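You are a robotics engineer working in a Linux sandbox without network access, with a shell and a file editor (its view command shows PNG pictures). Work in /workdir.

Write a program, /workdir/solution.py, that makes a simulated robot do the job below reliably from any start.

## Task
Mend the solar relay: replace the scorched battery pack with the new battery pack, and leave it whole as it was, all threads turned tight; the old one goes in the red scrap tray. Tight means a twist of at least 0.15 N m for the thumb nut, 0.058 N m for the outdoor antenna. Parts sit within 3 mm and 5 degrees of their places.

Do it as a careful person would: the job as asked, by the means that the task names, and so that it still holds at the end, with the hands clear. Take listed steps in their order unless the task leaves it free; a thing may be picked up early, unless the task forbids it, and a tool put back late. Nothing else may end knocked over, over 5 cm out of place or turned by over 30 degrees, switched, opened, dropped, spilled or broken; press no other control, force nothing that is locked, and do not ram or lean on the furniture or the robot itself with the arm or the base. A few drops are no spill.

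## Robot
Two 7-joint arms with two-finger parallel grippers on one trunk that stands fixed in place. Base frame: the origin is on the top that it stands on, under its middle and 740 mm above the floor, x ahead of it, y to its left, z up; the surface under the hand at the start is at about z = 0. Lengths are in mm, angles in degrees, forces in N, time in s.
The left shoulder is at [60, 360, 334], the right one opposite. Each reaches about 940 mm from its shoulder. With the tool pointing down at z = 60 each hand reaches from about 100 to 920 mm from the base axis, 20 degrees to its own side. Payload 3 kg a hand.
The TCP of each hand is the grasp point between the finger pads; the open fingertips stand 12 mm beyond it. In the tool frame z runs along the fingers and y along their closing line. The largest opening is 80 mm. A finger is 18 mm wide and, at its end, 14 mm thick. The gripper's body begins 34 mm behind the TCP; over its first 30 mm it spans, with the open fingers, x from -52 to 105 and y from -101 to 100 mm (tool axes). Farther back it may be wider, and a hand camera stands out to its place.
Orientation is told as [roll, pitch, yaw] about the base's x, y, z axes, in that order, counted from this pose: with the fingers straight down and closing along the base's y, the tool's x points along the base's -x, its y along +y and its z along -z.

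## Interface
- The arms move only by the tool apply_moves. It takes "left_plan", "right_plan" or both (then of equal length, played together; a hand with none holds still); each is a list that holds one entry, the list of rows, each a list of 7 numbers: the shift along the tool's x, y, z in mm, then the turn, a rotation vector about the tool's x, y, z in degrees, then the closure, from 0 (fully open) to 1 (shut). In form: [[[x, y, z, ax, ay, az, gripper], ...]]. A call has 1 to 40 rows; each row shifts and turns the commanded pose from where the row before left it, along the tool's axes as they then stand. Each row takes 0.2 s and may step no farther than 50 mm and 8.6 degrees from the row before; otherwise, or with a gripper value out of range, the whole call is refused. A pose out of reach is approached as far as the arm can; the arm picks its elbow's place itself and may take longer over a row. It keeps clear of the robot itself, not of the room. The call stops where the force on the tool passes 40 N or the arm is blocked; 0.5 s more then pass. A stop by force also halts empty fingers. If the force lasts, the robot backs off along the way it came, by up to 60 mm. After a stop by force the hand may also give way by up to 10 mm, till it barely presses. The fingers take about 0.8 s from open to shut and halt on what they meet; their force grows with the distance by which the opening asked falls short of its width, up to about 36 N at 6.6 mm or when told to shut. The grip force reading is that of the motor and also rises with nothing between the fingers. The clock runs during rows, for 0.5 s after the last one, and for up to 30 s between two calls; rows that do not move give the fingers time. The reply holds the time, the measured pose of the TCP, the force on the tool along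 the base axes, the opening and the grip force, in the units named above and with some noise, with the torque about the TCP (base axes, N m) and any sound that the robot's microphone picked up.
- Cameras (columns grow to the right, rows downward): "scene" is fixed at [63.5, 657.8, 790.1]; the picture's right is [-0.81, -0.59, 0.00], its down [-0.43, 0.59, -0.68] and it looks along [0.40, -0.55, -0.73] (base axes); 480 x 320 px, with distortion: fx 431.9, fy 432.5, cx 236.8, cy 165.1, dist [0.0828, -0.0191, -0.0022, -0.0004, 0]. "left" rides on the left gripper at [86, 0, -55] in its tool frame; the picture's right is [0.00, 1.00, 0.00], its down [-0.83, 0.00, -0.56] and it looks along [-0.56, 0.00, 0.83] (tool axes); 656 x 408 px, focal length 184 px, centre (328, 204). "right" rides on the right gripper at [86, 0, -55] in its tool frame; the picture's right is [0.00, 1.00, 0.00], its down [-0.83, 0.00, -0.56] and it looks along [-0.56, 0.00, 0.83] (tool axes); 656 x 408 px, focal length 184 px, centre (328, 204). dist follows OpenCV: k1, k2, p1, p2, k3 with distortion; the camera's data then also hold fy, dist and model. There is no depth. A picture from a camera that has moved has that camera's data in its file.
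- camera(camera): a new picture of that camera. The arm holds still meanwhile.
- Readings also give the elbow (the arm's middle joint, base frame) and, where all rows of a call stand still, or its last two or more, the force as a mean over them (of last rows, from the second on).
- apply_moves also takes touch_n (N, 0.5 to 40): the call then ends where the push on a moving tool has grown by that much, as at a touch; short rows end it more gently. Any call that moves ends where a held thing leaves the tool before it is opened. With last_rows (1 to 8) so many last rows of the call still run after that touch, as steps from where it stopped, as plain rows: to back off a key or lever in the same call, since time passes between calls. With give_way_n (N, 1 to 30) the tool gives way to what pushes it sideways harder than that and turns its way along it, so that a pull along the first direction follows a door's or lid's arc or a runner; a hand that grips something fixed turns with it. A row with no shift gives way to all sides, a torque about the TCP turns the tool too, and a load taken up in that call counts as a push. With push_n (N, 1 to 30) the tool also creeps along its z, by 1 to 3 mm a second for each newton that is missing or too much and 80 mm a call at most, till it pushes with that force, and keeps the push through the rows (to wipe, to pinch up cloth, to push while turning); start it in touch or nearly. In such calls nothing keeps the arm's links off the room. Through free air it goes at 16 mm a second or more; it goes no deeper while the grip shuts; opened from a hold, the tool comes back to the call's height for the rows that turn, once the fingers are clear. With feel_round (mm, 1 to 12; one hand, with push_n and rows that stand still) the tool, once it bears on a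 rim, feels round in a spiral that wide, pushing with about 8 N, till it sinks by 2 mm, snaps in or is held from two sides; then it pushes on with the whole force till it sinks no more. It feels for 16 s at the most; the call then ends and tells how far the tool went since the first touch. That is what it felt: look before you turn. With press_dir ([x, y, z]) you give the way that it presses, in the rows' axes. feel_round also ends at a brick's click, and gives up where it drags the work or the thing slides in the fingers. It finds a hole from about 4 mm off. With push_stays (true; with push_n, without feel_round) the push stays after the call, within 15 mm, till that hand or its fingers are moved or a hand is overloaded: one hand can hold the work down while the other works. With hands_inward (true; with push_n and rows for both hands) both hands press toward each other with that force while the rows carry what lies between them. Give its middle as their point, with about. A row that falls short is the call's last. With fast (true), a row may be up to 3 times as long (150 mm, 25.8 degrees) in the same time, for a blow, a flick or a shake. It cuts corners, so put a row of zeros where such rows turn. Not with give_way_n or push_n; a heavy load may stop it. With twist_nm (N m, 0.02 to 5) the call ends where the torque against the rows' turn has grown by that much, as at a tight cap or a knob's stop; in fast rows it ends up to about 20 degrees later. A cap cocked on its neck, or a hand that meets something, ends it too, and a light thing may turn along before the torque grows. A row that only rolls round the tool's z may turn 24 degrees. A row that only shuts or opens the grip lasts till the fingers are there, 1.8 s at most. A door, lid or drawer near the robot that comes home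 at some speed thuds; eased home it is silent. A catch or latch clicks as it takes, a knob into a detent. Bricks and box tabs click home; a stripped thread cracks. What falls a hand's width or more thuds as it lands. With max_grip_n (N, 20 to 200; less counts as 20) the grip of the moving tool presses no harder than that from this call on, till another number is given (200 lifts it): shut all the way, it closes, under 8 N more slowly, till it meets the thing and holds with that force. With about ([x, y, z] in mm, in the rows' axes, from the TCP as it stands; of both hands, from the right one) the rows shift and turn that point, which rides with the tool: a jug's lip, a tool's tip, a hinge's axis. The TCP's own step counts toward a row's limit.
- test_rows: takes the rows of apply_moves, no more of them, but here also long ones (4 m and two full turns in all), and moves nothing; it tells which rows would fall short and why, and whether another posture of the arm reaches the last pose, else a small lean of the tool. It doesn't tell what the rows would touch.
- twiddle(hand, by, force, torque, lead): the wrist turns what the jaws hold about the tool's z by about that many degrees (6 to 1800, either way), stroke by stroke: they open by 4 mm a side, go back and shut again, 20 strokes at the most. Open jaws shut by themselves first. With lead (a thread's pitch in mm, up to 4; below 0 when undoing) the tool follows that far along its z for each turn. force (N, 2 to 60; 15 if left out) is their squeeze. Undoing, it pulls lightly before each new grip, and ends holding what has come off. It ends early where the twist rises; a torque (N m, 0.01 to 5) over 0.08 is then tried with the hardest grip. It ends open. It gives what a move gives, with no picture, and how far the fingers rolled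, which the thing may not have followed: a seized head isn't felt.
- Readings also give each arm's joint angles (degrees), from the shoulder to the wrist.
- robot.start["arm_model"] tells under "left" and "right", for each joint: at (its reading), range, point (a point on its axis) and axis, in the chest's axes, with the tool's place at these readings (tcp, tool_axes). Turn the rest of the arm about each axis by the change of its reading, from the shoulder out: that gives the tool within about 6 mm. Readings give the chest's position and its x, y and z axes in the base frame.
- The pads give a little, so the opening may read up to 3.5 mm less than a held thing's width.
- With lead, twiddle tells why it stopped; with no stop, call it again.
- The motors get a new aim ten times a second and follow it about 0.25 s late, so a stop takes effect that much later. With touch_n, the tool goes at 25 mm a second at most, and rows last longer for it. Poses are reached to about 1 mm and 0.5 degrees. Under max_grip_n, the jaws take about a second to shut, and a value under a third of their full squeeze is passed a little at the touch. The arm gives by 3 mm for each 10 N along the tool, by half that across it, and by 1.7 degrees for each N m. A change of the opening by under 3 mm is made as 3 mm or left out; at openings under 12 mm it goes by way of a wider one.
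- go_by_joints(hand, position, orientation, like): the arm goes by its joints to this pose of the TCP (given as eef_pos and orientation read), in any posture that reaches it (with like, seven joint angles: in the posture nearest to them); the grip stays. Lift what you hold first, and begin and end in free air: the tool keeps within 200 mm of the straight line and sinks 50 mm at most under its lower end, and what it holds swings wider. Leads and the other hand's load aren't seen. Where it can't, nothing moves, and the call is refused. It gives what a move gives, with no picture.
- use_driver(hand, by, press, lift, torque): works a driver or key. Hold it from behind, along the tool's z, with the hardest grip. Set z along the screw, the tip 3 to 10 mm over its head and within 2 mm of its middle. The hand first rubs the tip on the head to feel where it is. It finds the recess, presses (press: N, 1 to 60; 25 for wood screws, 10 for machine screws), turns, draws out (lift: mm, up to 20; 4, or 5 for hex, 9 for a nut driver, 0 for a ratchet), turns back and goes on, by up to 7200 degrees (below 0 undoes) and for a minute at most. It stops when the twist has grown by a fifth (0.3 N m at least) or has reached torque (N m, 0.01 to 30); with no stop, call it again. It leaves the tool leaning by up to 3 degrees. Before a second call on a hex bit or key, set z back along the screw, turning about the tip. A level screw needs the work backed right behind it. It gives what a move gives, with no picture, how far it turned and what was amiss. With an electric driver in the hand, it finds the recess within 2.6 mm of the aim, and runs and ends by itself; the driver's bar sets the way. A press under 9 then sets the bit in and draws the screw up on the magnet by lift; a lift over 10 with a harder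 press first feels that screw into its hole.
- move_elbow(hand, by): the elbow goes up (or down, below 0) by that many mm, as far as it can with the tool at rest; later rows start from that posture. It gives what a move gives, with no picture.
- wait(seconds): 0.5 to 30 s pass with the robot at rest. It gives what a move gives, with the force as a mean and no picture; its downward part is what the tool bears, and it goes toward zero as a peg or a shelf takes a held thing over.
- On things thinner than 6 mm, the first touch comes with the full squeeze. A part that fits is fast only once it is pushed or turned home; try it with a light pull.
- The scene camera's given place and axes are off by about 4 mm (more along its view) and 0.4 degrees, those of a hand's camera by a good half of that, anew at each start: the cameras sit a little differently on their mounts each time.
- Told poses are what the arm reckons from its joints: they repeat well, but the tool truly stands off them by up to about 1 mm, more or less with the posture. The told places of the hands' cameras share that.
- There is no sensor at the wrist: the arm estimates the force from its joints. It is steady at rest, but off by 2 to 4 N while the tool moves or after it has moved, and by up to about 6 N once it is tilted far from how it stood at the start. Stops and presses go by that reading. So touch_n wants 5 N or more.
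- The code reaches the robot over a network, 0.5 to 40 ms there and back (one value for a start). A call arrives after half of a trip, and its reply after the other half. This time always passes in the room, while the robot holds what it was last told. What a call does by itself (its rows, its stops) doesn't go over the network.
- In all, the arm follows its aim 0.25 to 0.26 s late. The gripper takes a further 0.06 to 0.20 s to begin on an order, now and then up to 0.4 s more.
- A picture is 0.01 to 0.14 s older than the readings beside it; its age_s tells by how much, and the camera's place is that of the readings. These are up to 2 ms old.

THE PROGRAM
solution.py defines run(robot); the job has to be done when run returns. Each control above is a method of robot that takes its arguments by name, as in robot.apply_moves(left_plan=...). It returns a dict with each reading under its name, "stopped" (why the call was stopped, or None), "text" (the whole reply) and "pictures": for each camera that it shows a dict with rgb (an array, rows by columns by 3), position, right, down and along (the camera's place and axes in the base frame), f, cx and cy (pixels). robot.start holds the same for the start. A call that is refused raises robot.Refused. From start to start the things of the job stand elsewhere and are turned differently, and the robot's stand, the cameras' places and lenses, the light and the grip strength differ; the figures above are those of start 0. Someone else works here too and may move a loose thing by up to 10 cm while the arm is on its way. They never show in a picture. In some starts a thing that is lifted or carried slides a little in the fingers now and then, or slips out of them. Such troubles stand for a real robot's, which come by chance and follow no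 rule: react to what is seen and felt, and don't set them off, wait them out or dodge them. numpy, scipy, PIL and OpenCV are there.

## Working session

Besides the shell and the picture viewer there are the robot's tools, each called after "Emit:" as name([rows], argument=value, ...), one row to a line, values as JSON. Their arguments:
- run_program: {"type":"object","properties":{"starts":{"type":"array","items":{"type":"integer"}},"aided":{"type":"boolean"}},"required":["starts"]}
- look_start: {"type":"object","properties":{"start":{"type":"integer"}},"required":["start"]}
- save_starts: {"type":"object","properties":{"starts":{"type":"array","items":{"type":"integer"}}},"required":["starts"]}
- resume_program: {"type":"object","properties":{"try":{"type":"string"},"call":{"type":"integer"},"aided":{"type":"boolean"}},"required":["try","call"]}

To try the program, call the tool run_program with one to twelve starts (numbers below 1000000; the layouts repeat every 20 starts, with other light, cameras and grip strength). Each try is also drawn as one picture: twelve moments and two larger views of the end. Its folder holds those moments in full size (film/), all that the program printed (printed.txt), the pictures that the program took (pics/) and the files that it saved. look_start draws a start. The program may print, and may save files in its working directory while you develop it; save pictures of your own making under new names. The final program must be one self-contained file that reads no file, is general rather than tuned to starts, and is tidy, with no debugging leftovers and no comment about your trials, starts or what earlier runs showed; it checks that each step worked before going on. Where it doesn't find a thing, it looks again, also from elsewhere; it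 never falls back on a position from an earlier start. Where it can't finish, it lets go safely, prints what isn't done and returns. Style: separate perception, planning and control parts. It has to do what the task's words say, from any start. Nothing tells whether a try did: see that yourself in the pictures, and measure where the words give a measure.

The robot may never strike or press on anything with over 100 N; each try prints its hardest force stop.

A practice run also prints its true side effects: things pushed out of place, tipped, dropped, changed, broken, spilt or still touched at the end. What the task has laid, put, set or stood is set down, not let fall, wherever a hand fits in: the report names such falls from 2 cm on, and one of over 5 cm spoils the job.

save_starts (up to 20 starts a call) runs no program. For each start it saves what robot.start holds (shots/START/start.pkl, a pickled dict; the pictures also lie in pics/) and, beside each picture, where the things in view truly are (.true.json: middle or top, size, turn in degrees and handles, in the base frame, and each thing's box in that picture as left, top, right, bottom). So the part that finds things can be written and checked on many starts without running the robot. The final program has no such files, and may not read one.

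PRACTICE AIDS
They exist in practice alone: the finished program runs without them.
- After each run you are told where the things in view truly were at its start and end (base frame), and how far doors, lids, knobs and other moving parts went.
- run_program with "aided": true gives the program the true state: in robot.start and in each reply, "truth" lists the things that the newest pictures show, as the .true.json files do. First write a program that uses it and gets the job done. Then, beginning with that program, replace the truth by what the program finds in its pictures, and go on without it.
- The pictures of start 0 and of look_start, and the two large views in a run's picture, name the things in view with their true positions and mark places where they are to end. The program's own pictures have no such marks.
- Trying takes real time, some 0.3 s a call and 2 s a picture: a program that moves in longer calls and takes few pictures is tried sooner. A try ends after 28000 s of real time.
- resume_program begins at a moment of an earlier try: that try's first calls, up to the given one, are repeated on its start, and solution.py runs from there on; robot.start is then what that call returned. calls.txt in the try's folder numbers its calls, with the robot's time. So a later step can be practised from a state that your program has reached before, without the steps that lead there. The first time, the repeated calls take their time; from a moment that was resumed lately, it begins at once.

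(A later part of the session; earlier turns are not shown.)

```bash
cd /workdir && cat src/30_planning.py
```

```text
# =============================================================================
# Planning
# =============================================================================
# A stance is a pose of the tool as (x, y, z, yaw, lean about its x, lean about its y).
# Its yaw is not wrapped: it tells how far the wrist is wound.

WRIST_IN_TOOL = (0, 0, -215)
CEILING = 480
MOST_LEAN = 56


def upright(x, y, z, yaw):
    return np.array([x, y, z, yaw, 0.0, 0.0])


def changed(stance, z=None, yaw=None):
    return np.r_[stance[:2], stance[2] if z is None else z, stance[3] if yaw is None else yaw, stance[4:]]


def backed(stance, distance):
    """The stance drawn back along the tool's axis."""
    return np.r_[tool_pose(stance) @ (0, 0, -distance), stance[3:]]


def lean_of(tool):
    return 180 - tool.tilt


def tool_pose(stance):
    return Pose(turn([0, 0, stance[3]]) @ DOWN @ turn([stance[4], stance[5], 0]), stance[:3])


def stance_of(pose, near_yaw):
    down = -pose.R[2]
    axis = np.cross(down, (0, 0, 1))
    lean = unit(axis) * math.degrees(math.atan2(np.linalg.norm(axis), down[2]))
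    yaw = Pose(pose.R @ turn(lean).T @ DOWN).yaw
    return np.r_[pose.t, near_yaw + wrap(yaw - near_yaw), lean[:2]]


def between(start, goal, step):
    """Stances from start to goal, close enough for one row each."""
    gap = np.asarray(goal) - start
    n = max(1, math.ceil(np.linalg.norm(gap[:3]) / step), math.ceil(np.linalg.norm(gap[3:]) / 8.2))
    return list(np.linspace(start, goal, n + 1)[1:])


class Reach:
    """Where one arm works well with the tool pointing down."""

    NEAR, FAR, CAMERA_NEAR, OTHER_NEAR = 285, 788, 228, 190
    WRIST = (-190, 100)

    def __init__(self, side):
        self.refused = []
        self.sign = 1 if side == "left" else -1
        self.shoulder = np.array([60.0, 360.0 * self.sign])
        self.open_side = (-80 * self.sign, -45 * self.sign)
        self.rest = upright(280, 670 * self.sign, 380, 50 * self.sign)

    def distance(self, place):
        return np.linalg.norm(np.asarray(place)[..., :2] - self.shoulder, axis=-1)

    def bearing(self, place):
        way = np.asarray(place)[..., :2] - self.shoulder
        return np.degrees(np.arctan2(way[..., 1], way[..., 0]))

    def place_at(self, distance, bearing):
        return self.shoulder + distance * np.array([math.cos(math.radians(bearing)), math.sin(math.radians(bearing))])

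    def yaw_at(self, place, wrist):
        return self.bearing(place) + self.sign * wrist

    def wrist(self, stance):
        return self.sign * (stance[3] - self.bearing(stance))

    def stance_for(self, tool):
        """The stance for a pose of the tool, with the wrist wound to lie nearest to the middle of its range."""
        return stance_of(tool, self.yaw_at(tool.t, sum(self.WRIST) / 2))

    def covers(self, place):
        return (self.NEAR < self.distance(place)) & (self.distance(place) < self.FAR)

    def allows(self, stance):
        wrist, camera = tool_pose(stance) @ [WRIST_IN_TOOL, (113, 0, -50)]
        return (self.covers(wrist) and self.distance(camera) >= self.CAMERA_NEAR
                and self.WRIST[0] <= self.wrist(stance) <= self.WRIST[1])

    def ease(self, stance):
        """By how much the wrist keeps off the limits of its reach and off the other arm's shoulder."""
        wrist = tool_pose(stance) @ WRIST_IN_TOOL
        own, other = self.distance(wrist), self.distance(wrist * (1, -1, 1))
        return min(own - self.NEAR, self.FAR - own, other - self.OTHER_NEAR)

    def has_refused(self, stance):
        """Whether the arm has already failed to get to a stance like this one."""
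        return any((np.abs(stance - other) < (20, 20, 60, 35, 7, 7)).all() for other in self.refused)

    def nearest(self, place, margin=90):
        """The place nearest to the given one where the wrist may turn all round."""
        own, other = self.distance(CELLS), self.distance(CELLS * (1, -1))
        places = CELLS[(self.NEAR + margin < own) & (own < self.FAR - margin) & (other > self.OTHER_NEAR + margin)]
        return places[np.linalg.norm(places - place[:2], axis=1).argmin()]


def slab(x0, x1, y0, y1, z):
    x, y = np.meshgrid(*[np.linspace(a, b, math.ceil(abs(b - a) / 9) + 1) for a, b in ((x0, x1), (y0, y1))])
    return np.c_[x.ravel(), y.ravel(), np.full(x.size, z)]


def hand_slabs(opening, least=None):
    """The underside of gripper, camera and fingers as (x0, x1, y0, y1, z), in the tool frame.

    least: the narrowest opening that the fingers pass through, if they move.
    """
    slabs = [(-26, 26, -101, 101, -34), (-33, 33, -101, 101, -48), (-53, -26, -17, 17, -44), (26, 114, -35, 35, -46)]
    inner = (opening if least is None else least) / 2
    return slabs + [(-9, 9, *sorted((side * inner, side * (opening / 2 + outer))), z)
                    for side in (1, -1) for outer, z in ((14, 12), (21, -6), (40, -20))]


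@functools.lru_cache(64)
def hand_points(opening, least=None):
    return np.vstack([slab(*bounds) for bounds in hand_slabs(opening, least)])


def misses(tool, opening, cloud, margin=0.5):
    """Whether the open hand, coming along its axis to a pose, misses all points of a cloud."""
    local = tool.inverse() @ cloud
    x, y, z = local[(np.abs(local[:, :2]) < 115 + margin).all(1)].T
    slabs = np.array(hand_slabs(opening)[::-1]) + margin * np.array([-1, 1, -1, 1, 1])
    return not any(((z < low) & (x0 < x) & (x < x1) & (y0 < y) & (y < y1)).any() for x0, x1, y0, y1, low in slabs)


def cloud_of(things):
    """Points on the edges and on the tops of things."""
    surface = np.max([tops(thing) for thing in things], axis=0)
    return np.vstack([np.c_[CELLS[surface > 0], surface[surface > 0]], *[t.pose @ t.model.skin for t in things]])


def footprint(model):
    """Points that cover a model's underside."""
    low, high = model.corners.min(0), model.corners.max(0)
    return slab(low[0], high[0], low[1], high[1], low[2])


WRIST_POINTS = np.vstack([slab(-33, 33, -101, 101, -75), slab(-33, 33, -101, 101, -100), ring(50, -80),
                          ring(63, -130), ring(63, -180), ring(110, -230), ring(110, -300)])


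def slack(heights, stance, points):
    """By how much points that ride with the tool clear what is under them."""
    if math.hypot(*stance[4:]) > 20:
        points = np.vstack([points, WRIST_POINTS])
    points = tool_pose(stance) @ points
    return float((points[:, 2] - cell_values(heights, points)).min())


def swing(reach, start, goal):
    """Stances a third of a row apart that swing round the shoulder from start to goal."""
    ends = np.array([[reach.distance(s), reach.bearing(s), *s[2:]] for s in (start, goal)])
    length = math.hypot(ends[1, 0] - ends[0, 0], ends[:, 0].max() * math.radians(ends[1, 1] - ends[0, 1]))
    rows = max(1, math.ceil(length / 34), math.ceil(np.linalg.norm(goal[3:] - start[3:]) / 8.1))
    return [np.r_[reach.place_at(*row[:2]), row[2:]] for row in np.linspace(*ends, 3 * rows + 1)[1:]]


def route(reach, corners, heights, points, floor):
    """Stances past these corners, no higher than the things below demand and no lower than floor."""
    start, goal = corners[0], corners[-1]
    path = [start, *[stance for a, b in zip(corners, corners[1:]) for stance in swing(reach, a, b)]]
    need = np.array([stance[2] - slack(heights, stance, points) + 10 for stance in path])
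    need = np.array([need[max(0, i - 4):i + 5].max() for i in range(0, len(need), 3)])
    need = np.minimum(np.maximum.accumulate(need), np.maximum.accumulate(need[::-1])[::-1])
    gone = np.arange(len(need)) * 25
    z = np.max([need, np.full(len(need), floor), start[2] - gone, goal[2] - gone[::-1]], axis=0)
    path = [start, *[changed(stance, z=height) for stance, height in zip(path[::3], z)], goal]
    return [stance for a, b in zip(path, path[1:]) if np.abs(b - a).max() > 0.01 for stance in between(a, b, 45)]


def way_out(start, heights, points):
    """Stances that take the hand out of the margin round a tall thing, if it stands within that."""
    def is_clear(stance):
        return stance[2] - slack(heights, stance, points) < CEILING - 10

    if is_clear(start):
        return []
    heights = grown(heights, 4)
    steps = [np.r_[shift, yaw, 0, 0] for radius in (0, 10, 25) for shift in ring(radius, 0, n=8)
             for yaw in (0, -15, 15)]
    goal = next((start + step for step in sorted(steps, key=np.linalg.norm) if is_clear(start + step)), start)
    return between(start, goal, 10)


def routes(reach, start, goal, heights, points, floor):
    """Ways from start to goal, short and low ones first. The wrist turns on the way or at one place."""
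    def wound(place, like):
        return np.r_[place[:2], like[2], reach.yaw_at(place, reach.wrist(like)), like[4:]]

    out = way_out(start, heights, points)
    start = out[-1] if out else start
    bearing = (reach.bearing(start) + reach.bearing(goal)) / 2
    places = [start, goal, reach.place_at(420, bearing), reach.place_at(600, bearing)]
    plans = [[start, goal], *[[start, wound(place, start), wound(place, goal), goal] for place in places]]
    ways = [out + (route(reach, corners, heights, points, floor) or [goal]) for corners in plans]
    costs = [(max(stance[2] for stance in way), len(way)) for way in ways]
    order = sorted(range(len(ways)), key=lambda i: costs[i][0] / 8 + costs[i][1])
    return [ways[i] for i in order if costs[i][0] < CEILING]


def is_over_table(tool, opening):
    return (hand_points(opening) @ tool.R[2]).min() + tool.t[2] > 1.5


def rests_clear(tool, opening):
    """Whether the hand can stand at a pose over an empty table, with its closing line level."""
    return lean_of(tool) < MOST_LEAN and abs(tool.R[2, 1]) < 0.1 and is_over_table(tool, opening)


def behind(skin, centre, heading):
    """Poses of the tool with the shut fingertips just behind a body that is to be pushed along a heading."""
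    for lean, yaw in itertools.product((0, 15, -15, 30, -30, 45, -45), (0, 180, 90, 270)):
        R = turn([0, 0, heading + yaw]) @ DOWN @ turn([0, lean, 0])
        tips = rect(18, 28, 12) @ R.T
        start = Pose.flat(*(centre - tips.mean(0))[:2], skin[:, 2].min() + 2 - tips[:, 2].min(), heading)
        tools = (Pose(R, start @ (-back, 0, 0)) for back in range(12, 90, 2))
        yield from itertools.islice((tool for tool in tools if misses(tool, 0, skin, 2)), 1)


def is_inside(points, model, margin):
    return any((points @ solid.normals.T < solid.offsets + margin).all(1).any() for solid in model.solids)


class Planner:
    """Chooses how to grip one part and where to put it next, on its way to "relay", "tray" or "table"."""

    COMFORT, PATIENCE = 35, 16

    def __init__(self, scene, part, goal, main, helper):
        self.scene, self.part, self.goal, self.main, self.helper = scene, part, goal, main, helper
        self.reaches = [main, helper]
        self.takers = self.reaches if goal == "tray" else [main]
        self.heights = scene.heights(part)
        self.roomy = grown(self.heights, 12)
        self.round_relay = scene.heights(part, *scene.relay())
        self.usual_grips = [grip for grip in part.upright_grips() if not grip.cost]
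        self.dead_ends = set()
        self.spots = functools.cache(lambda: self.free_spots(15) + self.free_spots(50))
        self.rests, self.landing = functools.cache(self.find_rests), functools.cache(self.find_landing)
        self.righting_grips, self.shapes = functools.cache(self.find_righting_grips), functools.cache(self.find_shapes)
        self.goes_direct = functools.cache(lambda reach, grip: bool(self.direct(reach, grip)))

    def stance(self, reach, tool, heights, opening):
        """The stance for a pose of the tool, or None if it is out of reach or not clear."""
        stance = reach.stance_for(tool)
        clear = reach.allows(stance) and slack(heights, stance, hand_points(opening)) > 1.5
        return stance if clear and not reach.has_refused(stance) else None

    def variants(self, pose, in_slot=False):
        """The poses of a round part that are as good as this one."""
        if self.part.model.period:
            return [pose]
        ends = [pose, flipped(pose)] if self.part.model is SLEEVE and pose.tilt > 45 else [pose]
        return [end @ Pose.flat(0, 0, 0, yaw) for end in ends for yaw in (self.part.yaws if in_slot else ALL_ROUND)]

    # ----- where to put it -----

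    def free_spots(self, ease):
        """Poses on bare wood, the best first, that leave room for the hand wherever it has yet to work."""
        scene, part = self.scene, self.part
        free = scene.wood & (self.heights == 0)
        room = cv2.distanceTransform(free.astype(np.uint8), cv2.DIST_L2, 5) * CELL
        loose = [other for other in scene.parts if other is not part and other.where in ("table", "astray")]
        keep_off = [(other.centre, other.opening / 2 + 45) for other in loose]
        if part.model.height > 40:
            sooner = [other for other in loose if scene.parts.index(other) > scene.parts.index(part)]
            keep_off += [(scene.base.pose @ (*stud, 0), 140) for stud in STUDS]
            keep_off += [(other.centre, 140) for other in [scene.tray, *sooner]]
        for place, radius in keep_off:
            room[np.linalg.norm(CELLS - place[:2], axis=-1) < radius - ease] = 0
        places = CELLS[::4, ::4][room[::4, ::4] > 15]
        in_front = places[:, 0] > self.main.shoulder[0]
        places = places[in_front & np.any([reach.covers(places) for reach in self.takers], axis=0)]
        cramped = sum(np.maximum(0, 240 - np.linalg.norm(places - fixture.pose.t[:2], axis=1)) for fixture in FIXTURES)
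        way = np.linalg.norm(places - scene.base.centre[:2], axis=1) + 2 * cramped
        spots = []
        for yaw in range(0, 360 if part.model.period else 1, 20):
            covered = (Pose.flat(0, 0, 0, yaw) @ footprint(part.model))[:, :2]
            least = cell_values(room, places[:, None] + covered).min(1)
            cost = way + 3 * np.maximum(0, 50 - least)
            cost += 0.7 * abs(wrap(yaw - part.pose.yaw)) * bool(part.model.period)
            spots += [(c, *place, yaw) for c, place in zip(cost[least > 15], places[least > 15])]
        return [Pose.flat(x, y, 0, yaw) for _, x, y, yaw in sorted(spots)]

    def find_rests(self, axis):
        """Costs and poses in which the part may be let go, the best first; a squat one settles from a little tip."""
        rests = []
        for rank, way in enumerate(self.part.ways):
            most = min(self.part.tip, 18) if rank else self.part.tip
            rests += [(500 * rank + 8 * abs(tip), resting(self.part.model, way @ turn(tip * np.array(axis))))
                      for tip in sorted(range(-most, most + 1, 6), key=abs)]
        return rests

    def find_landing(self, grip):
        """The pose nearest to upright in which a grip can set the part down on an empty table, and its cost."""
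        for cost, pose in self.rests(tuple(grip.pose.R[:, 1].round(3))):
            if rests_clear(pose @ grip.pose, grip.opening):
                return pose, cost + lean_of(pose @ grip.pose)
        return None, math.inf

    def direct(self, reach, grip):
        """Pairs of stance and target with which this grip takes the part straight to the relay or the tray."""
        part, scene = self.part, self.scene
        if self.goal == "relay" and reach is self.main and grip.proper:
            options = [(self.stance(reach, target @ grip.pose, self.round_relay, part.opening), target)
                       for target in self.variants(scene.base.pose @ part.slot, True)]
            return [option for option in options if option[0] is not None]
        way = min(part.ways, key=lambda way: lean_of(Pose(way) @ grip.pose))
        if self.goal == "tray" and lean_of(Pose(way) @ grip.pose) < 3:
            options = []
            for lean, x, yaw in itertools.product((0, 14, -14, 24, -24, 32, -32), (0, -20, 20), range(0, 360, 30)):
                lying = resting(part.model, way @ turn(lean * grip.pose.R[:, 1]))
                target = scene.tray.pose @ Pose.flat(x, 0, TRAY_FLOOR, yaw) @ lying
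                stance = self.stance(reach, target @ grip.pose, self.heights, grip.width + 8)
                if stance is not None and reach.ease(stance) > 10:
                    cost = (abs(lean) + abs(x) / 5 + abs(wrap(yaw, 180)) / 8 + abs(reach.wrist(stance) + 45) / 30
                            + max(0, self.COMFORT - reach.ease(stance)))
                    options.append((cost, stance, target))
            return [option[1:] for option in sorted(options, key=lambda option: option[0])[:1]]
        return []

    def leads_on(self, pose):
        """Whether the part, laid at a pose, is easily picked up again and taken to its goal or set more upright."""
        way = self.part.way_of(pose)
        if cell_values(self.heights, pose @ self.part.model.skin).any():
            return False
        grips = self.righting_grips(way) if way else self.usual_grips
        for (tool, grip), reach in itertools.product(self.approaches(pose, grips), self.takers):
            stance = self.stance(reach, tool, self.roomy, grip.opening)
            if stance is not None and reach.ease(stance) > self.COMFORT:
                if way and misses(tool, grip.opening, self.shapes()[0], 10):
                    return True
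                if not way and (self.goal == "table" or self.goes_direct(reach, grip)):
                    return True
        return False

    def find_righting_grips(self, way):
        """From each side, the best grip that takes the part, lying this way on an empty table, nearer to upright."""
        pose = resting(self.part.model, self.part.ways[way])
        grips = [grip for grip in self.part.leaning_grips if rests_clear(pose @ grip.pose, grip.opening)
                 and self.landing(grip)[1] < 500 * way and self.is_safe(grip)]
        grips.sort(key=lambda grip: grip.cost + self.landing(grip)[1], reverse=True)
        return list({grip.pose.R.round(2).tobytes(): grip for grip in grips}.values())

    def aside(self, reach, grip):
        """Pairs of stance and target with which this grip sets the part down at the best spot on the table."""
        lying, _ = self.landing(grip)
        for spot in self.spots() if lying else ():
            if reach.covers(spot.t):
                options = [(self.stance(reach, place @ lying @ grip.pose, self.roomy, grip.opening), place @ lying)
                           for place in self.variants(spot)]
                options = [(stance, target) for stance, target in options
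                           if stance is not None and reach.ease(stance) > self.COMFORT]
                if self.part.way_of(lying):
                    options = [option for option in options if self.leads_on(settled(self.part, option[1], 0))]
                if options and self.leads_on(settled(self.part, options[0][1], 0)):
                    return options
        return []

    def put(self, reach, grip, wrist):
        """Where the held part goes next, as (where, stance, target) with the wrist near an angle; or None."""
        options = self.direct(reach, grip)
        where, options = (self.goal, options) if options else ("table", self.aside(reach, grip))
        return (where, *min(options, key=lambda option: abs(reach.wrist(option[0]) - wrist))) if options else None

    # ----- how to take it -----

    def approaches(self, pose, grips, in_slot=False):
        """Pairs of tool pose and grip that take the part, at a pose, from above and without touching the table."""
        axes = np.array([grip.pose.R for grip in grips]).reshape(-1, 3, 3)
        for variant in self.variants(pose, in_slot):
            _, closing, pointing = (variant.R[2] @ axes).T
            for index in np.flatnonzero((-pointing > math.cos(math.radians(MOST_LEAN))) & (np.abs(closing) < 0.55)):
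                grip = grips[index]
                if is_over_table(variant @ grip.pose, grip.opening):
                    yield variant @ grip.pose, grip

    def is_safe(self, grip):
        """Whether the hand touches the part with its pads only."""
        model = self.part.model
        return not grip.cost or ((grip.pose.inverse() @ model.corners)[:, 2].min() > -30
                                 and not is_inside(grip.pose @ hand_points(grip.width + 5), model, 1))

    def pick(self, start):
        """The best (reach, stance, grip) from which the part can be put somewhere useful, or None."""
        part = self.part
        if part.where in ("relay", "studs"):
            approaches = self.approaches(part.pose, self.usual_grips, in_slot=True)
            return self.best_pick([self.main], self.round_relay, approaches, start)
        approaches = self.approaches(part.pose, part.upright_grips(part.where == "table"))
        return self.best_pick(self.reaches, self.heights, approaches, start) or self.tight_pick(part.pose, start)

    def find_shapes(self):
        """The exact shapes of the other things, as a cloud, and the heights of what the hand has to keep well off."""
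        things = self.scene.things(self.part, self.scene.leaflet)
        return cloud_of(things), self.scene.heights(self.part, *things)

    def tight_pick(self, pose, start):
        """Where the usual grips have no room to spare, try all grips against the exact shapes."""
        part, choice = self.part, None
        cloud, heights = self.shapes()
        ranked = sorted(self.approaches(pose, part.upright_grips(part.where == "table") + part.leaning_grips),
                        key=lambda option: lean_of(option[0]) + option[1].cost + self.landing(option[1])[1])
        free = ((tool, grip) for tool, grip in ranked if misses(tool, grip.opening, cloud) and self.is_safe(grip))
        while not choice and len(self.dead_ends) < self.PATIENCE and (batch := list(itertools.islice(free, 150))):
            choice = self.best_pick(self.reaches, heights, batch, start)
        return choice

    def best_pick(self, reaches, heights, approaches, start):
        options = []
        for (tool, grip), reach in itertools.product(approaches, reaches):
            stance = self.stance(reach, tool, heights, grip.opening)
            if stance is not None:
                wrist = reach.wrist(stance)
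                cost = (grip.cost + 2 * abs(stance[4]) + abs(stance[5]) + 120 * (reach is self.helper)
                        + 0.5 * abs(wrist + 45) + 0.15 * abs(wrist - reach.wrist(start))
                        + (0 if self.goes_direct(reach, grip) else 400 + self.landing(grip)[1])
                        + 30 * max(0, self.COMFORT - 10 - reach.ease(stance)))
                options.append((cost, reach, stance, grip))
        for cost, reach, stance, grip in sorted(options, key=lambda option: option[0]):
            if cost < math.inf and (reach, grip) not in self.dead_ends and len(self.dead_ends) < self.PATIENCE:
                if self.goes_direct(reach, grip) or self.aside(reach, grip):
                    return reach, stance, grip
                self.dead_ends.add((reach, grip))
        return None

    # ----- how to free it -----

    def shove(self, start):
        """(reach, first stance, last stance) of a push with shut fingers after which the part can be gripped."""
        part = self.part
        skin = part.pose @ part.model.skin
        surface = np.max([tops(thing) for thing in self.scene.things(part)], axis=0)
        cloud, heights = self.shapes()
        for length, heading in itertools.product((35, 70, 110), range(0, 360, 20)):
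            steps = np.outer(np.linspace(0, length, length // 8), turn([0, 0, heading])[:, 0])
            end = part.pose.shifted(*steps[-1] * 0.8)
            if (cell_values(surface, skin + steps[1:, None]) > skin[:, 2] + 1).any():
                continue
            if not cell_values(grown(np.uint8(self.scene.wood), 60), end.t):
                continue
            pushes = ((reach, *[self.stance(reach, tool.shifted(*step), heights, 0) for step in (steps[0], steps[-1])])
                      for tool in behind(skin, part.centre, heading)
                      if all(misses(tool.shifted(*step), 0, cloud) for step in steps) for reach in self.reaches)
            push = next((push for push in pushes if push[1] is not None and push[2] is not None), None)
            if push and self.tight_pick(end, start):
                return push
        return None
```

```bash
cd /workdir && cat src/40_control.py src/26_scene.py
```

```text
# =============================================================================
# Control
# =============================================================================


class Arm:
    """One arm. It reckons the commanded pose, to which the rows are relative."""

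    PRECISION = np.repeat([0.4, math.radians(0.25)], 3)

    def __init__(self, robot, side):
        self.robot, self.side, self.reply = robot, side, robot.start
        self.reach, self.mount = Reach(side), Mount()
        self.opening, self.heard = self.width, ""
        self._take_measured(self.reach.yaw_at(self.read("eef_pos"), self.read("joint angles")[6]))

    def read(self, name):
        return self.reply[f"{self.side}_{name}"]

    @property
    def measured(self):
        R = Rotation.from_euler("xyz", self.read("orientation"), degrees=True).as_matrix()
        return Pose(R @ DOWN, self.read("eef_pos"))

    @property
    def width(self):
        return self.read("grip_width")

    def look(self):
        picture = self.robot.camera(camera=self.side)["pictures"][self.side]
        return View(picture, self.mount, self.measured.t, self.width)

    def _take_measured(self, near_yaw):
        self.commanded, self.certainty = self.measured, np.zeros((6, 6))
        self.stance = stance_of(self.commanded, near_yaw)
        self._reconcile(0.2)

    def _reconcile(self, weight=1.0):
        """Correct the commanded pose by a reading at rest (recursive least squares for a rigid offset)."""
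        measured, commanded = self.measured, self.commanded
        gap = np.r_[measured.t - commanded.t, Rotation.from_matrix(measured.R @ commanded.R.T).as_rotvec()]
        effect = np.eye(6)
        effect[:3, 3:] = np.cross(np.eye(3), commanded.t).T
        effect /= self.PRECISION[:, None]
        kept = 0.85 if np.linalg.norm(gap[:3]) < 2.5 else 0.1
        self.certainty = kept * self.certainty + weight * effect.T @ effect
        offset = np.linalg.solve(self.certainty, weight * effect.T @ (gap / self.PRECISION))
        self.commanded = Pose(turn(np.degrees(offset[3:])), offset[:3]) @ commanded
        self.stance = stance_of(self.commanded, self.stance[3])
        log("   gap", gap[:3], np.degrees(gap[3:])) if weight == 1 else None  # DEV

    def _rows(self, stances):
        """Rows that lead through the stances, and the pose that they end at."""
        rows, pose = [], self.commanded
        for stance in stances:
            step = pose.inverse() @ tool_pose(stance)
            shift, spin = np.round(step.t, 1), np.round(Rotation.from_matrix(step.R).as_rotvec(degrees=True), 2)
            if abs(spin[2]) > 8.5 and np.linalg.norm(shift[:2]) < 0.5:
                shift[:2] = spin[:2] = 0
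            pose = pose @ Pose(turn(spin), shift)
            rows.append([*map(float, shift), *map(float, spin), float(np.clip(1 - self.opening / 80, 0, 1))])
        return rows, pose

    def can_follow(self, stances):
        rows, _ = self._rows(stances[::-math.ceil(len(stances) / 40)][::-1])
        try:
            return "fall short" not in self.robot.test_rows(**{f"{self.side}_plan": [rows]})["text"]
        except self.robot.Refused:
            return False

    def _resume(self, stances):
        """After a stop, take up the commanded pose where the arm has got to."""
        if "row's line" in (self.reply["stopped"] or ""):
            way = unit(stances[-1][:3] - stances[0][:3])
            self.stance = np.r_[stances[0][:3] + way * ((self.measured.t - stances[0][:3]) @ way), stances[-1][3:]]
            self.commanded = tool_pose(self.stance)
        else:
            wound = self.reach.yaw_at(self.measured.t, self.read("joint angles")[6])
            self._take_measured(np.clip(wound, *sorted((stances[0][3], stances[-1][3]))))

    def play(self, stances, **guards):
        """Pass through the stances, one row each. True if a stop ended the move early."""
        for first in range(0, len(stances), 40):
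            part = [self.stance, *stances[first:first + 40]]
            rows, self.commanded = self._rows(part[1:])
            self.stance = np.array(part[-1], float)
            self.reply = self.robot.apply_moves(**{f"{self.side}_plan": [rows]}, **guards)
            self.heard += self.reply["text"].partition("heard:")[2]
            if self.reply["stopped"] or "out of reach" in self.reply["text"]:
                self._resume(part)
                if "left the tool" in self.reply["text"]:
                    raise Lost("a part has slipped out")
                return True
        return False

    def raise_elbow(self):
        """Turning the wrist lets the elbow wander sideways, toward the other arm; bring it back up."""
        way, elbow = unit(self.stance[:2] - self.reach.shoulder), self.read("elbow")[:2] - self.reach.shoulder
        if abs(way[0] * elbow[1] - way[1] * elbow[0]) > 110:
            self.reply = self.robot.move_elbow(hand=self.side, by=200)

    @property
    def swivel(self):
        """How far upper arm or forearm is turned about its length; either drifts while it stands upright."""
        joints = self.read("joint angles")
        return max(abs(joints[2]), 0.7 * abs(joints[4]))

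    def unswivel(self):
        """Go by the joints to the same pose with upper arm and forearm turned back."""
        joints = self.read("joint angles")
        like = [-self.reach.sign * float(self.reach.bearing(self.stance)), 0, 0, joints[3], 0, abs(joints[5]),
                float(self.reach.wrist(self.stance))]
        with contextlib.suppress(self.robot.Refused):
            self.reply = self.robot.go_by_joints(hand=self.side, position=self.read("eef_pos"),
                                                 orientation=self.read("orientation"), like=like)
            self._take_measured(self.stance[3])

    def travel(self, stances):
        """Follow a way through free air and come to rest at its end."""
        if self.play([*stances, stances[-1]]):
            self.reach.refused.append(stances[-1])
            raise Blocked("the arm was stopped on its way")
        self._reconcile()

    def move(self, goal, step=40.0):
        self.travel(between(self.stance, goal, step))

    def rise(self, z, step=20.0):
        if z > self.stance[2]:
            self.move(changed(self.stance, z=z), step)

    def feel_down(self, legs, force):
        """Go down by legs of (height, step) till the push grows by `force`. True on a touch."""
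        stances = [self.stance]
        for z, step in legs:
            if z < stances[-1][2]:
                stances += between(stances[-1], changed(self.stance, z=z), step)
        return self.play(stances[1:], touch_n=force)

    def grip(self, opening):
        self.opening = opening
        self.play([self.stance])

    def roll(self, angle, pitch=0.0, step=23.0, **guards):
        """Turn about the tool's axis, clockwise from above, sinking by `pitch` a turn. True if stopped."""
        goal = changed(self.stance, z=self.stance[2] - pitch * angle / 360, yaw=self.stance[3] - angle)
        return self.play(list(np.linspace(self.stance, goal, math.ceil(abs(angle) / step) + 1)[1:]), **guards)

    def turn_about(self, axis, angle):
        """Screw the tool clockwise about an upright axis that need not be its own."""
        start, first = self.stance, Pose.flat(*axis[:2]).inverse() @ tool_pose(self.stance)
        self.play([stance_of(Pose.flat(*axis[:2], -PITCH * a / 360, -a) @ first, start[3] - a)
                   for a in np.linspace(0, angle, math.ceil(abs(angle) / 8) + 1)[1:]])

    def wind(self, angle, sweep, opening, **guards):
        """Turn a threaded part by regripped strokes between two yaws. Returns the angle that a stop left undone."""
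        first, last = sweep[::-1] if angle > 0 else sweep
        while abs(angle) > 1:
            if abs(last - self.stance[3]) < min(abs(angle), 40):
                self.grip(opening)
                self.roll(self.stance[3] - first)
            if self.opening:
                self.grip(0)
            yaw = self.stance[3]
            stopped = self.roll(math.copysign(min(abs(angle), abs(last - yaw)), angle), PITCH, **guards)
            angle -= yaw - self.stance[3]
            if stopped:
                return angle
        return 0

    def twiddle(self, angle, torque):
        """Screw on gently. True if the twist has risen to the torque; the jaws end open."""
        self.reply = self.robot.twiddle(hand=self.side, by=angle, force=15, torque=torque, lead=PITCH)
        self._take_measured(self.stance[3])
        self.opening = self.width
        return "rose to the torque" in self.reply["text"]

    def try_twist(self, angle, opening):
        """Grip, turn on by an angle and let go. Returns by how much the twist on the wrist fell as the jaws opened."""
        self.grip(0)
        self.roll(angle, step=2)
        held = self.read("wrist_torque")[2]
        self.grip(opening)
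        return held - self.read("wrist_torque")[2]


FOUND, FAINT = 0.3, 0.21
TIPS = [(0, 0, 0), (22, 0, 0), (-22, 0, 0), (0, 22, 0), (0, -22, 0), (0, 45, 0), (0, -45, 0)]


def settled(part, pose, floor):
    """The pose in which a part comes to rest on a floor if it is let go a little tipped."""
    way = part.ways[part.way_of(pose)]
    yaw = Pose(pose.R @ way.T).yaw
    return Pose.flat(*(pose @ part.model.centre)[:2], floor, yaw) @ resting(part.model, way)


def is_sure(fit):
    return fit.quality > 0.5 or (fit.quality > FOUND and fit.edges > 0.7)


class Scene:
    """What is believed to be where; pictures keep it up to date."""

    def __init__(self):
        self.wood = self.around = self.leaflet = None
        self.base, self.tray = Thing("relay", BASE, Pose()), Thing("tray", TRAY, Pose())
        self.parts = relay_parts()
        self.old_pack, self.new_pack = self.parts[-2:]
        self.new_pack.where = "table"
        self.place_relay(Pose())

    def relay(self):
        """The base with the parts on it, the one that shows most first."""
        fitted = [part for part in self.parts if part.where == "relay"]
        return sorted([self.base, *fitted], key=lambda thing: thing.model is not COVER)

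    def strays(self):
        return [part for part in self.parts if part.where == "astray"]

    def things(self, *without):
        everything = [self.leaflet, self.tray, self.base, *[part for part in self.parts if part.where]]
        return [thing for thing in everything if thing not in without]

    @contextlib.contextmanager
    def without(self, parts):
        """The scene as it would be with these parts gone."""
        places = [part.where for part in parts]
        for part in parts:
            part.where = None
        yield
        for part, where in zip(parts, places):
            part.where = where

    def heights(self, *without):
        return height_map(self.things(*without), self.around)

    def place_relay(self, pose):
        self.base.pose = Pose.flat(*pose.t[:2], 0, pose.yaw)
        for part in self.parts:
            if part.where == "relay":
                part.pose = self.base.pose @ part.slot

    def update(self, body, fit):
        """Take over the place and yaw that a fit gives a resting body."""
        thing, period = body[0], body[0].model.period
        if self.base in body:
            self.place_relay(fit.things[body.index(self.base)].pose)
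        elif 1 < thing.pose.tilt < 179:
            thing.pose = fit.pose
        else:
            turned = wrap(fit.pose.yaw - thing.pose.yaw, period) if period else 0
            thing.pose = Pose(turn([0, 0, turned]) @ thing.pose.R, (*fit.pose.t[:2], thing.pose.t[2]))

    def survey(self, views):
        """Find everything in pictures of the whole table. False if something is missing."""
        self.wood = bare_wood(views)
        self.leaflet = find_leaflet(self.wood, views)
        if self.leaflet is None:
            return False
        self.around = surroundings(self.wood)
        relay, mount, middle = self.relay(), views[0].mount, np.array([400, 50])
        trials = []
        for fit in search(relay, views, [self.leaflet], middle, 520):
            mount.error = Pose()
            trials.append((fit_mount(fit.things, views, [self.leaflet]), mount.error))
        fit, mount.error = max(trials, key=lambda trial: trial[0].quality, default=(None, Pose()))
        log("survey", [round(float(f.quality), 2) for f, _ in trials], mount.vector())  # DEV
        if fit is None or fit.quality < FOUND:
            return False
        self.update(relay, fit)
        self.leaflet = fit_pose([self.leaflet], views, relay).things[0]
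        known = [self.leaflet, *relay]
        for thing in (self.tray, self.new_pack):
            fits = search([thing], views, known, middle, 520)
            log("survey", thing.name, [round(float(f.quality), 2) for f in fits])  # DEV
            if not fits or fits[0].quality < FOUND:
                return False
            self.update([thing], fits[0])
            known.append(thing)
        return True

    def calibrate(self, views):
        """Fit a camera's mount and the relay's pose together."""
        relay = self.relay()
        fit = fit_mount(relay, views, self.things(*relay))
        log("calibrate", fit.quality, views[0].mount.vector())  # DEV
        views[0].mount.known = fit.quality > 0.55
        if views[0].mount.known:
            self.update(relay, fit)
        return views[0].mount.known

    def follow(self, thing, views, span=130, least=FOUND):
        """Bring a resting thing's pose up to date, searching if it has been moved. False if it isn't seen."""
        body = self.relay() if thing in self.relay() else [thing]
        others = self.things(*body)
        fit = fit_pose(body, views, others, STILL)
        if not is_sure(fit) and span and thing.pose.tilt < 1:
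            log("  weak", thing.name, fit.quality)  # DEV
            yaws = thing.pose.yaw + np.arange(-90, 90, 10)
            found = best(fit, *search(body, views, others, body[0].pose.t, span, yaws=yaws))
            fit = found if found.quality > 1.3 * fit.quality else fit
        if thing not in self.relay() and thing.model.period == 360 and thing.pose.tilt < 1:
            fit = best(fit, fit_pose(turned_round(fit.things), views, others))
        report("follow", body[0].name, fit, body[0])  # DEV
        if fit.quality < least:
            return False
        self.update(body, fit)
        return True

    def follow_thread(self, part, view):
        """Follow the relay while the hand is at a threaded part. Returns by how much it has turned about that."""
        body, yaw = [part, *[thing for thing in self.relay() if thing is not part]], self.base.pose.yaw
        axis = Pose.flat(*part.pose.t[:2])
        moves = [axis @ Pose.flat(0, 0, 0, angle) @ axis.inverse() for angle in range(-24, 25, 8)]
        fit = best(*[fit_pose([thing.at(move @ thing.pose) for thing in body], [view], self.things(*body), STILL)
                     for move in moves])
        report("thread", part.name, fit, part)  # DEV
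        if fit.quality < FOUND:
            raise Lost("the relay is not where it was")
        self.update(body, fit)
        return abs(wrap(self.base.pose.yaw - yaw))

    def is_hidden(self, thing, view):
        """Whether other things stand between the camera and the place where a loose thing should be."""
        return thing not in self.relay() and len(outline(view, [thing], self.things(thing))[0]) < 12

    def is_unmoved(self, part, view):
        """Whether a part between the open jaws, where it shows poorly in their shadow, is still as believed."""
        before = part.pose.t
        seen = self.is_hidden(part, view) or self.follow(part, [view], 0, FOUND / 2)
        return seen and np.linalg.norm(part.pose.t - before) < 2.5

    def review(self, views, missing):
        """Update all resting things that these pictures show well, but for a missing one."""
        for thing in [self.base, self.tray, *[part for part in self.parts if part.where == "table"]]:
            if thing is not missing and sum(np.linalg.norm(view.camera.t - thing.centre) < 380
                                            and view.contains(view.project(thing.centre), 30) for view in views) > 1:
                self.follow(thing, views)

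    def follow_held(self, part, view):
        """Measure how a part sits in the fingers; it is left as believed where the picture doesn't tell."""
        others, axes = self.things(part), view.hand.pose.R
        spread = IN_HAND if part.model.period else ROUND_IN_HAND
        fit = fit_pose([part], [view], others, spread, axes)
        if fit.edges < 0.65:
            log("  weak held", part.name, fit.quality, fit.edges)  # DEV
            lower = [part.at(part.pose.shifted(z=-z)) for z in (4, 8, 13)]
            slid = best(*[fit_pose([guess], [view], others, spread, axes) for guess in lower])
            fit = slid if slid.quality > 1.2 * fit.quality else fit
        report("held", part.name, fit, part)  # DEV
        if fit.edges > 0.5 and fit.area > 0.3:
            part.pose = fit.pose

    def locate(self, part, views, middle, span, least=FAINT):
        """Find a part however it has come to lie: in its slot, on something level or propped up. False if unseen."""
        others = self.things(part)
        surface = np.max([tops(thing) for thing in others if thing is not self.leaflet], axis=0)
        props = grown(surface, part.model.radius)

        def on_surface(places):
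            return places + np.outer(cell_values(surface, places), (0, 0, 1))

        def on_props(places):
            return np.vstack([places[cell_values(props, places) > z] + (0, 0, z) for z in range(0, 80, 8)])

        def rate(fits):
            """Of poses that fit alike, those that are borne, level and upright are the likelier."""
            for fit in fits:
                tipped = min(abs(fit.pose.tilt - Pose(way).tilt) for way in part.ways) > 1.5
                fit.quality *= plausibility(fit.things[0], surface) * 0.9 ** (tipped + (fit.pose.tilt > 45))
            return sorted(fits, key=lambda fit: -fit.quality)

        ways = [resting(part.model, way) for way in part.ways]
        tries = round(4 + 90 / part.model.radius)
        fits = rate(search([part], views, others, middle, span, ways, on_surface, tries=tries))
        guesses = [fit.things for fit in fits[:4]] + ([[part]] if part.where else [])
        fits += rate([fit_pose(guess, views, others, FREE) for guess in guesses])
        for yaw in (0, 180):
            home = self.base.pose @ part.slot @ Pose.flat(0, 0, part.turns * PITCH, yaw)
            fits.append(fit_pose([part.at(home)], views, others, SEATED))
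        if best(*fits).quality < 0.5 and len(on_props(square(middle, span, 8))):
            ways = [resting(part.model, turn(tip) @ way) for way in part.ways for tip in TIPS]
            fits += rate(search([part], views, others, middle, span, ways, on_props, FREE))
        fit = best(*fits)
        log("  cands", *[f"{f.quality:.2f}@{f.things[0].centre.round().astype(int).tolist()}t{f.pose.tilt:.0f}" for f in sorted(fits, key=lambda f: -f.quality)[:4]])  # DEV
        report("locate", part.name, fit, part)  # DEV
        if fit.quality < least:
            return False
        self.settle(part, fit.pose)
        return True

    def settle(self, part, pose):
        """Note a part's pose, turned as little as its symmetry allows, and tell from it where the part is."""
        if part.model.period == 180:
            pose = min(pose, pose @ Pose.flat(0, 0, 0, 180), key=lambda p: -p.R[:, 0] @ part.pose.R[:, 0])
        elif not part.model.period and 3 < pose.tilt < 177:
            if part.model is SLEEVE and pose.tilt > 90:
                pose = flipped(pose)
            pose = pose @ Pose.flat(0, 0, 0, math.degrees(math.atan2(-pose.R[2, 1], -pose.R[2, 0])))
        in_slot = (self.base.pose @ part.slot).inverse() @ pose
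        in_tray = self.tray.pose.inverse() @ pose @ part.model.centre
        turned = abs(wrap(in_slot.yaw, 180)) if part.model.period else 0
        level = settled(part, pose, 0)
        if np.linalg.norm(in_slot.t[:2]) < 3.5 and max(in_slot.tilt, turned) < 6 and pose.t[2] < STUD_TOP:
            part.where = "studs"
        elif part is self.old_pack and (np.abs(in_tray) < (62, 42, 26)).all() and abs(wrap(pose.tilt, 90)) < 12:
            part.where = "tray"
        elif abs(level.tilt - pose.tilt) < 4 and abs((level.t - pose.t)[2]) < 2.2:
            part.where, pose = "table" if level.tilt < 1 else "astray", level
        else:
            part.where = "astray"
        part.pose = pose
        log("  settled", part.where, pose.t, pose.tilt)  # DEV

    def is_seated(self, part, views):
        fit = fit_pose([part], views, self.things(part), SEATED, reaches=(4, 3, 2, 2))
        report("seated", part.name, fit, part)  # DEV
        turned = abs(fit.move.yaw) if part.model.period else 0
        return (fit.quality > FOUND and np.linalg.norm(fit.pose.t - part.pose.t) < 2.5
                and max(turned, fit.pose.tilt) < 4)

    def relay_is_flat(self, view):
        relay = self.relay()
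        fit = fit_pose(relay, [view], self.things(*relay), LIFTED)
        report("flat", relay[0].name, fit, relay[0])  # DEV
        return fit.quality > FOUND and fit.pose.tilt < 1.5 and fit.pose.t[2] - relay[0].pose.t[2] < 2
```

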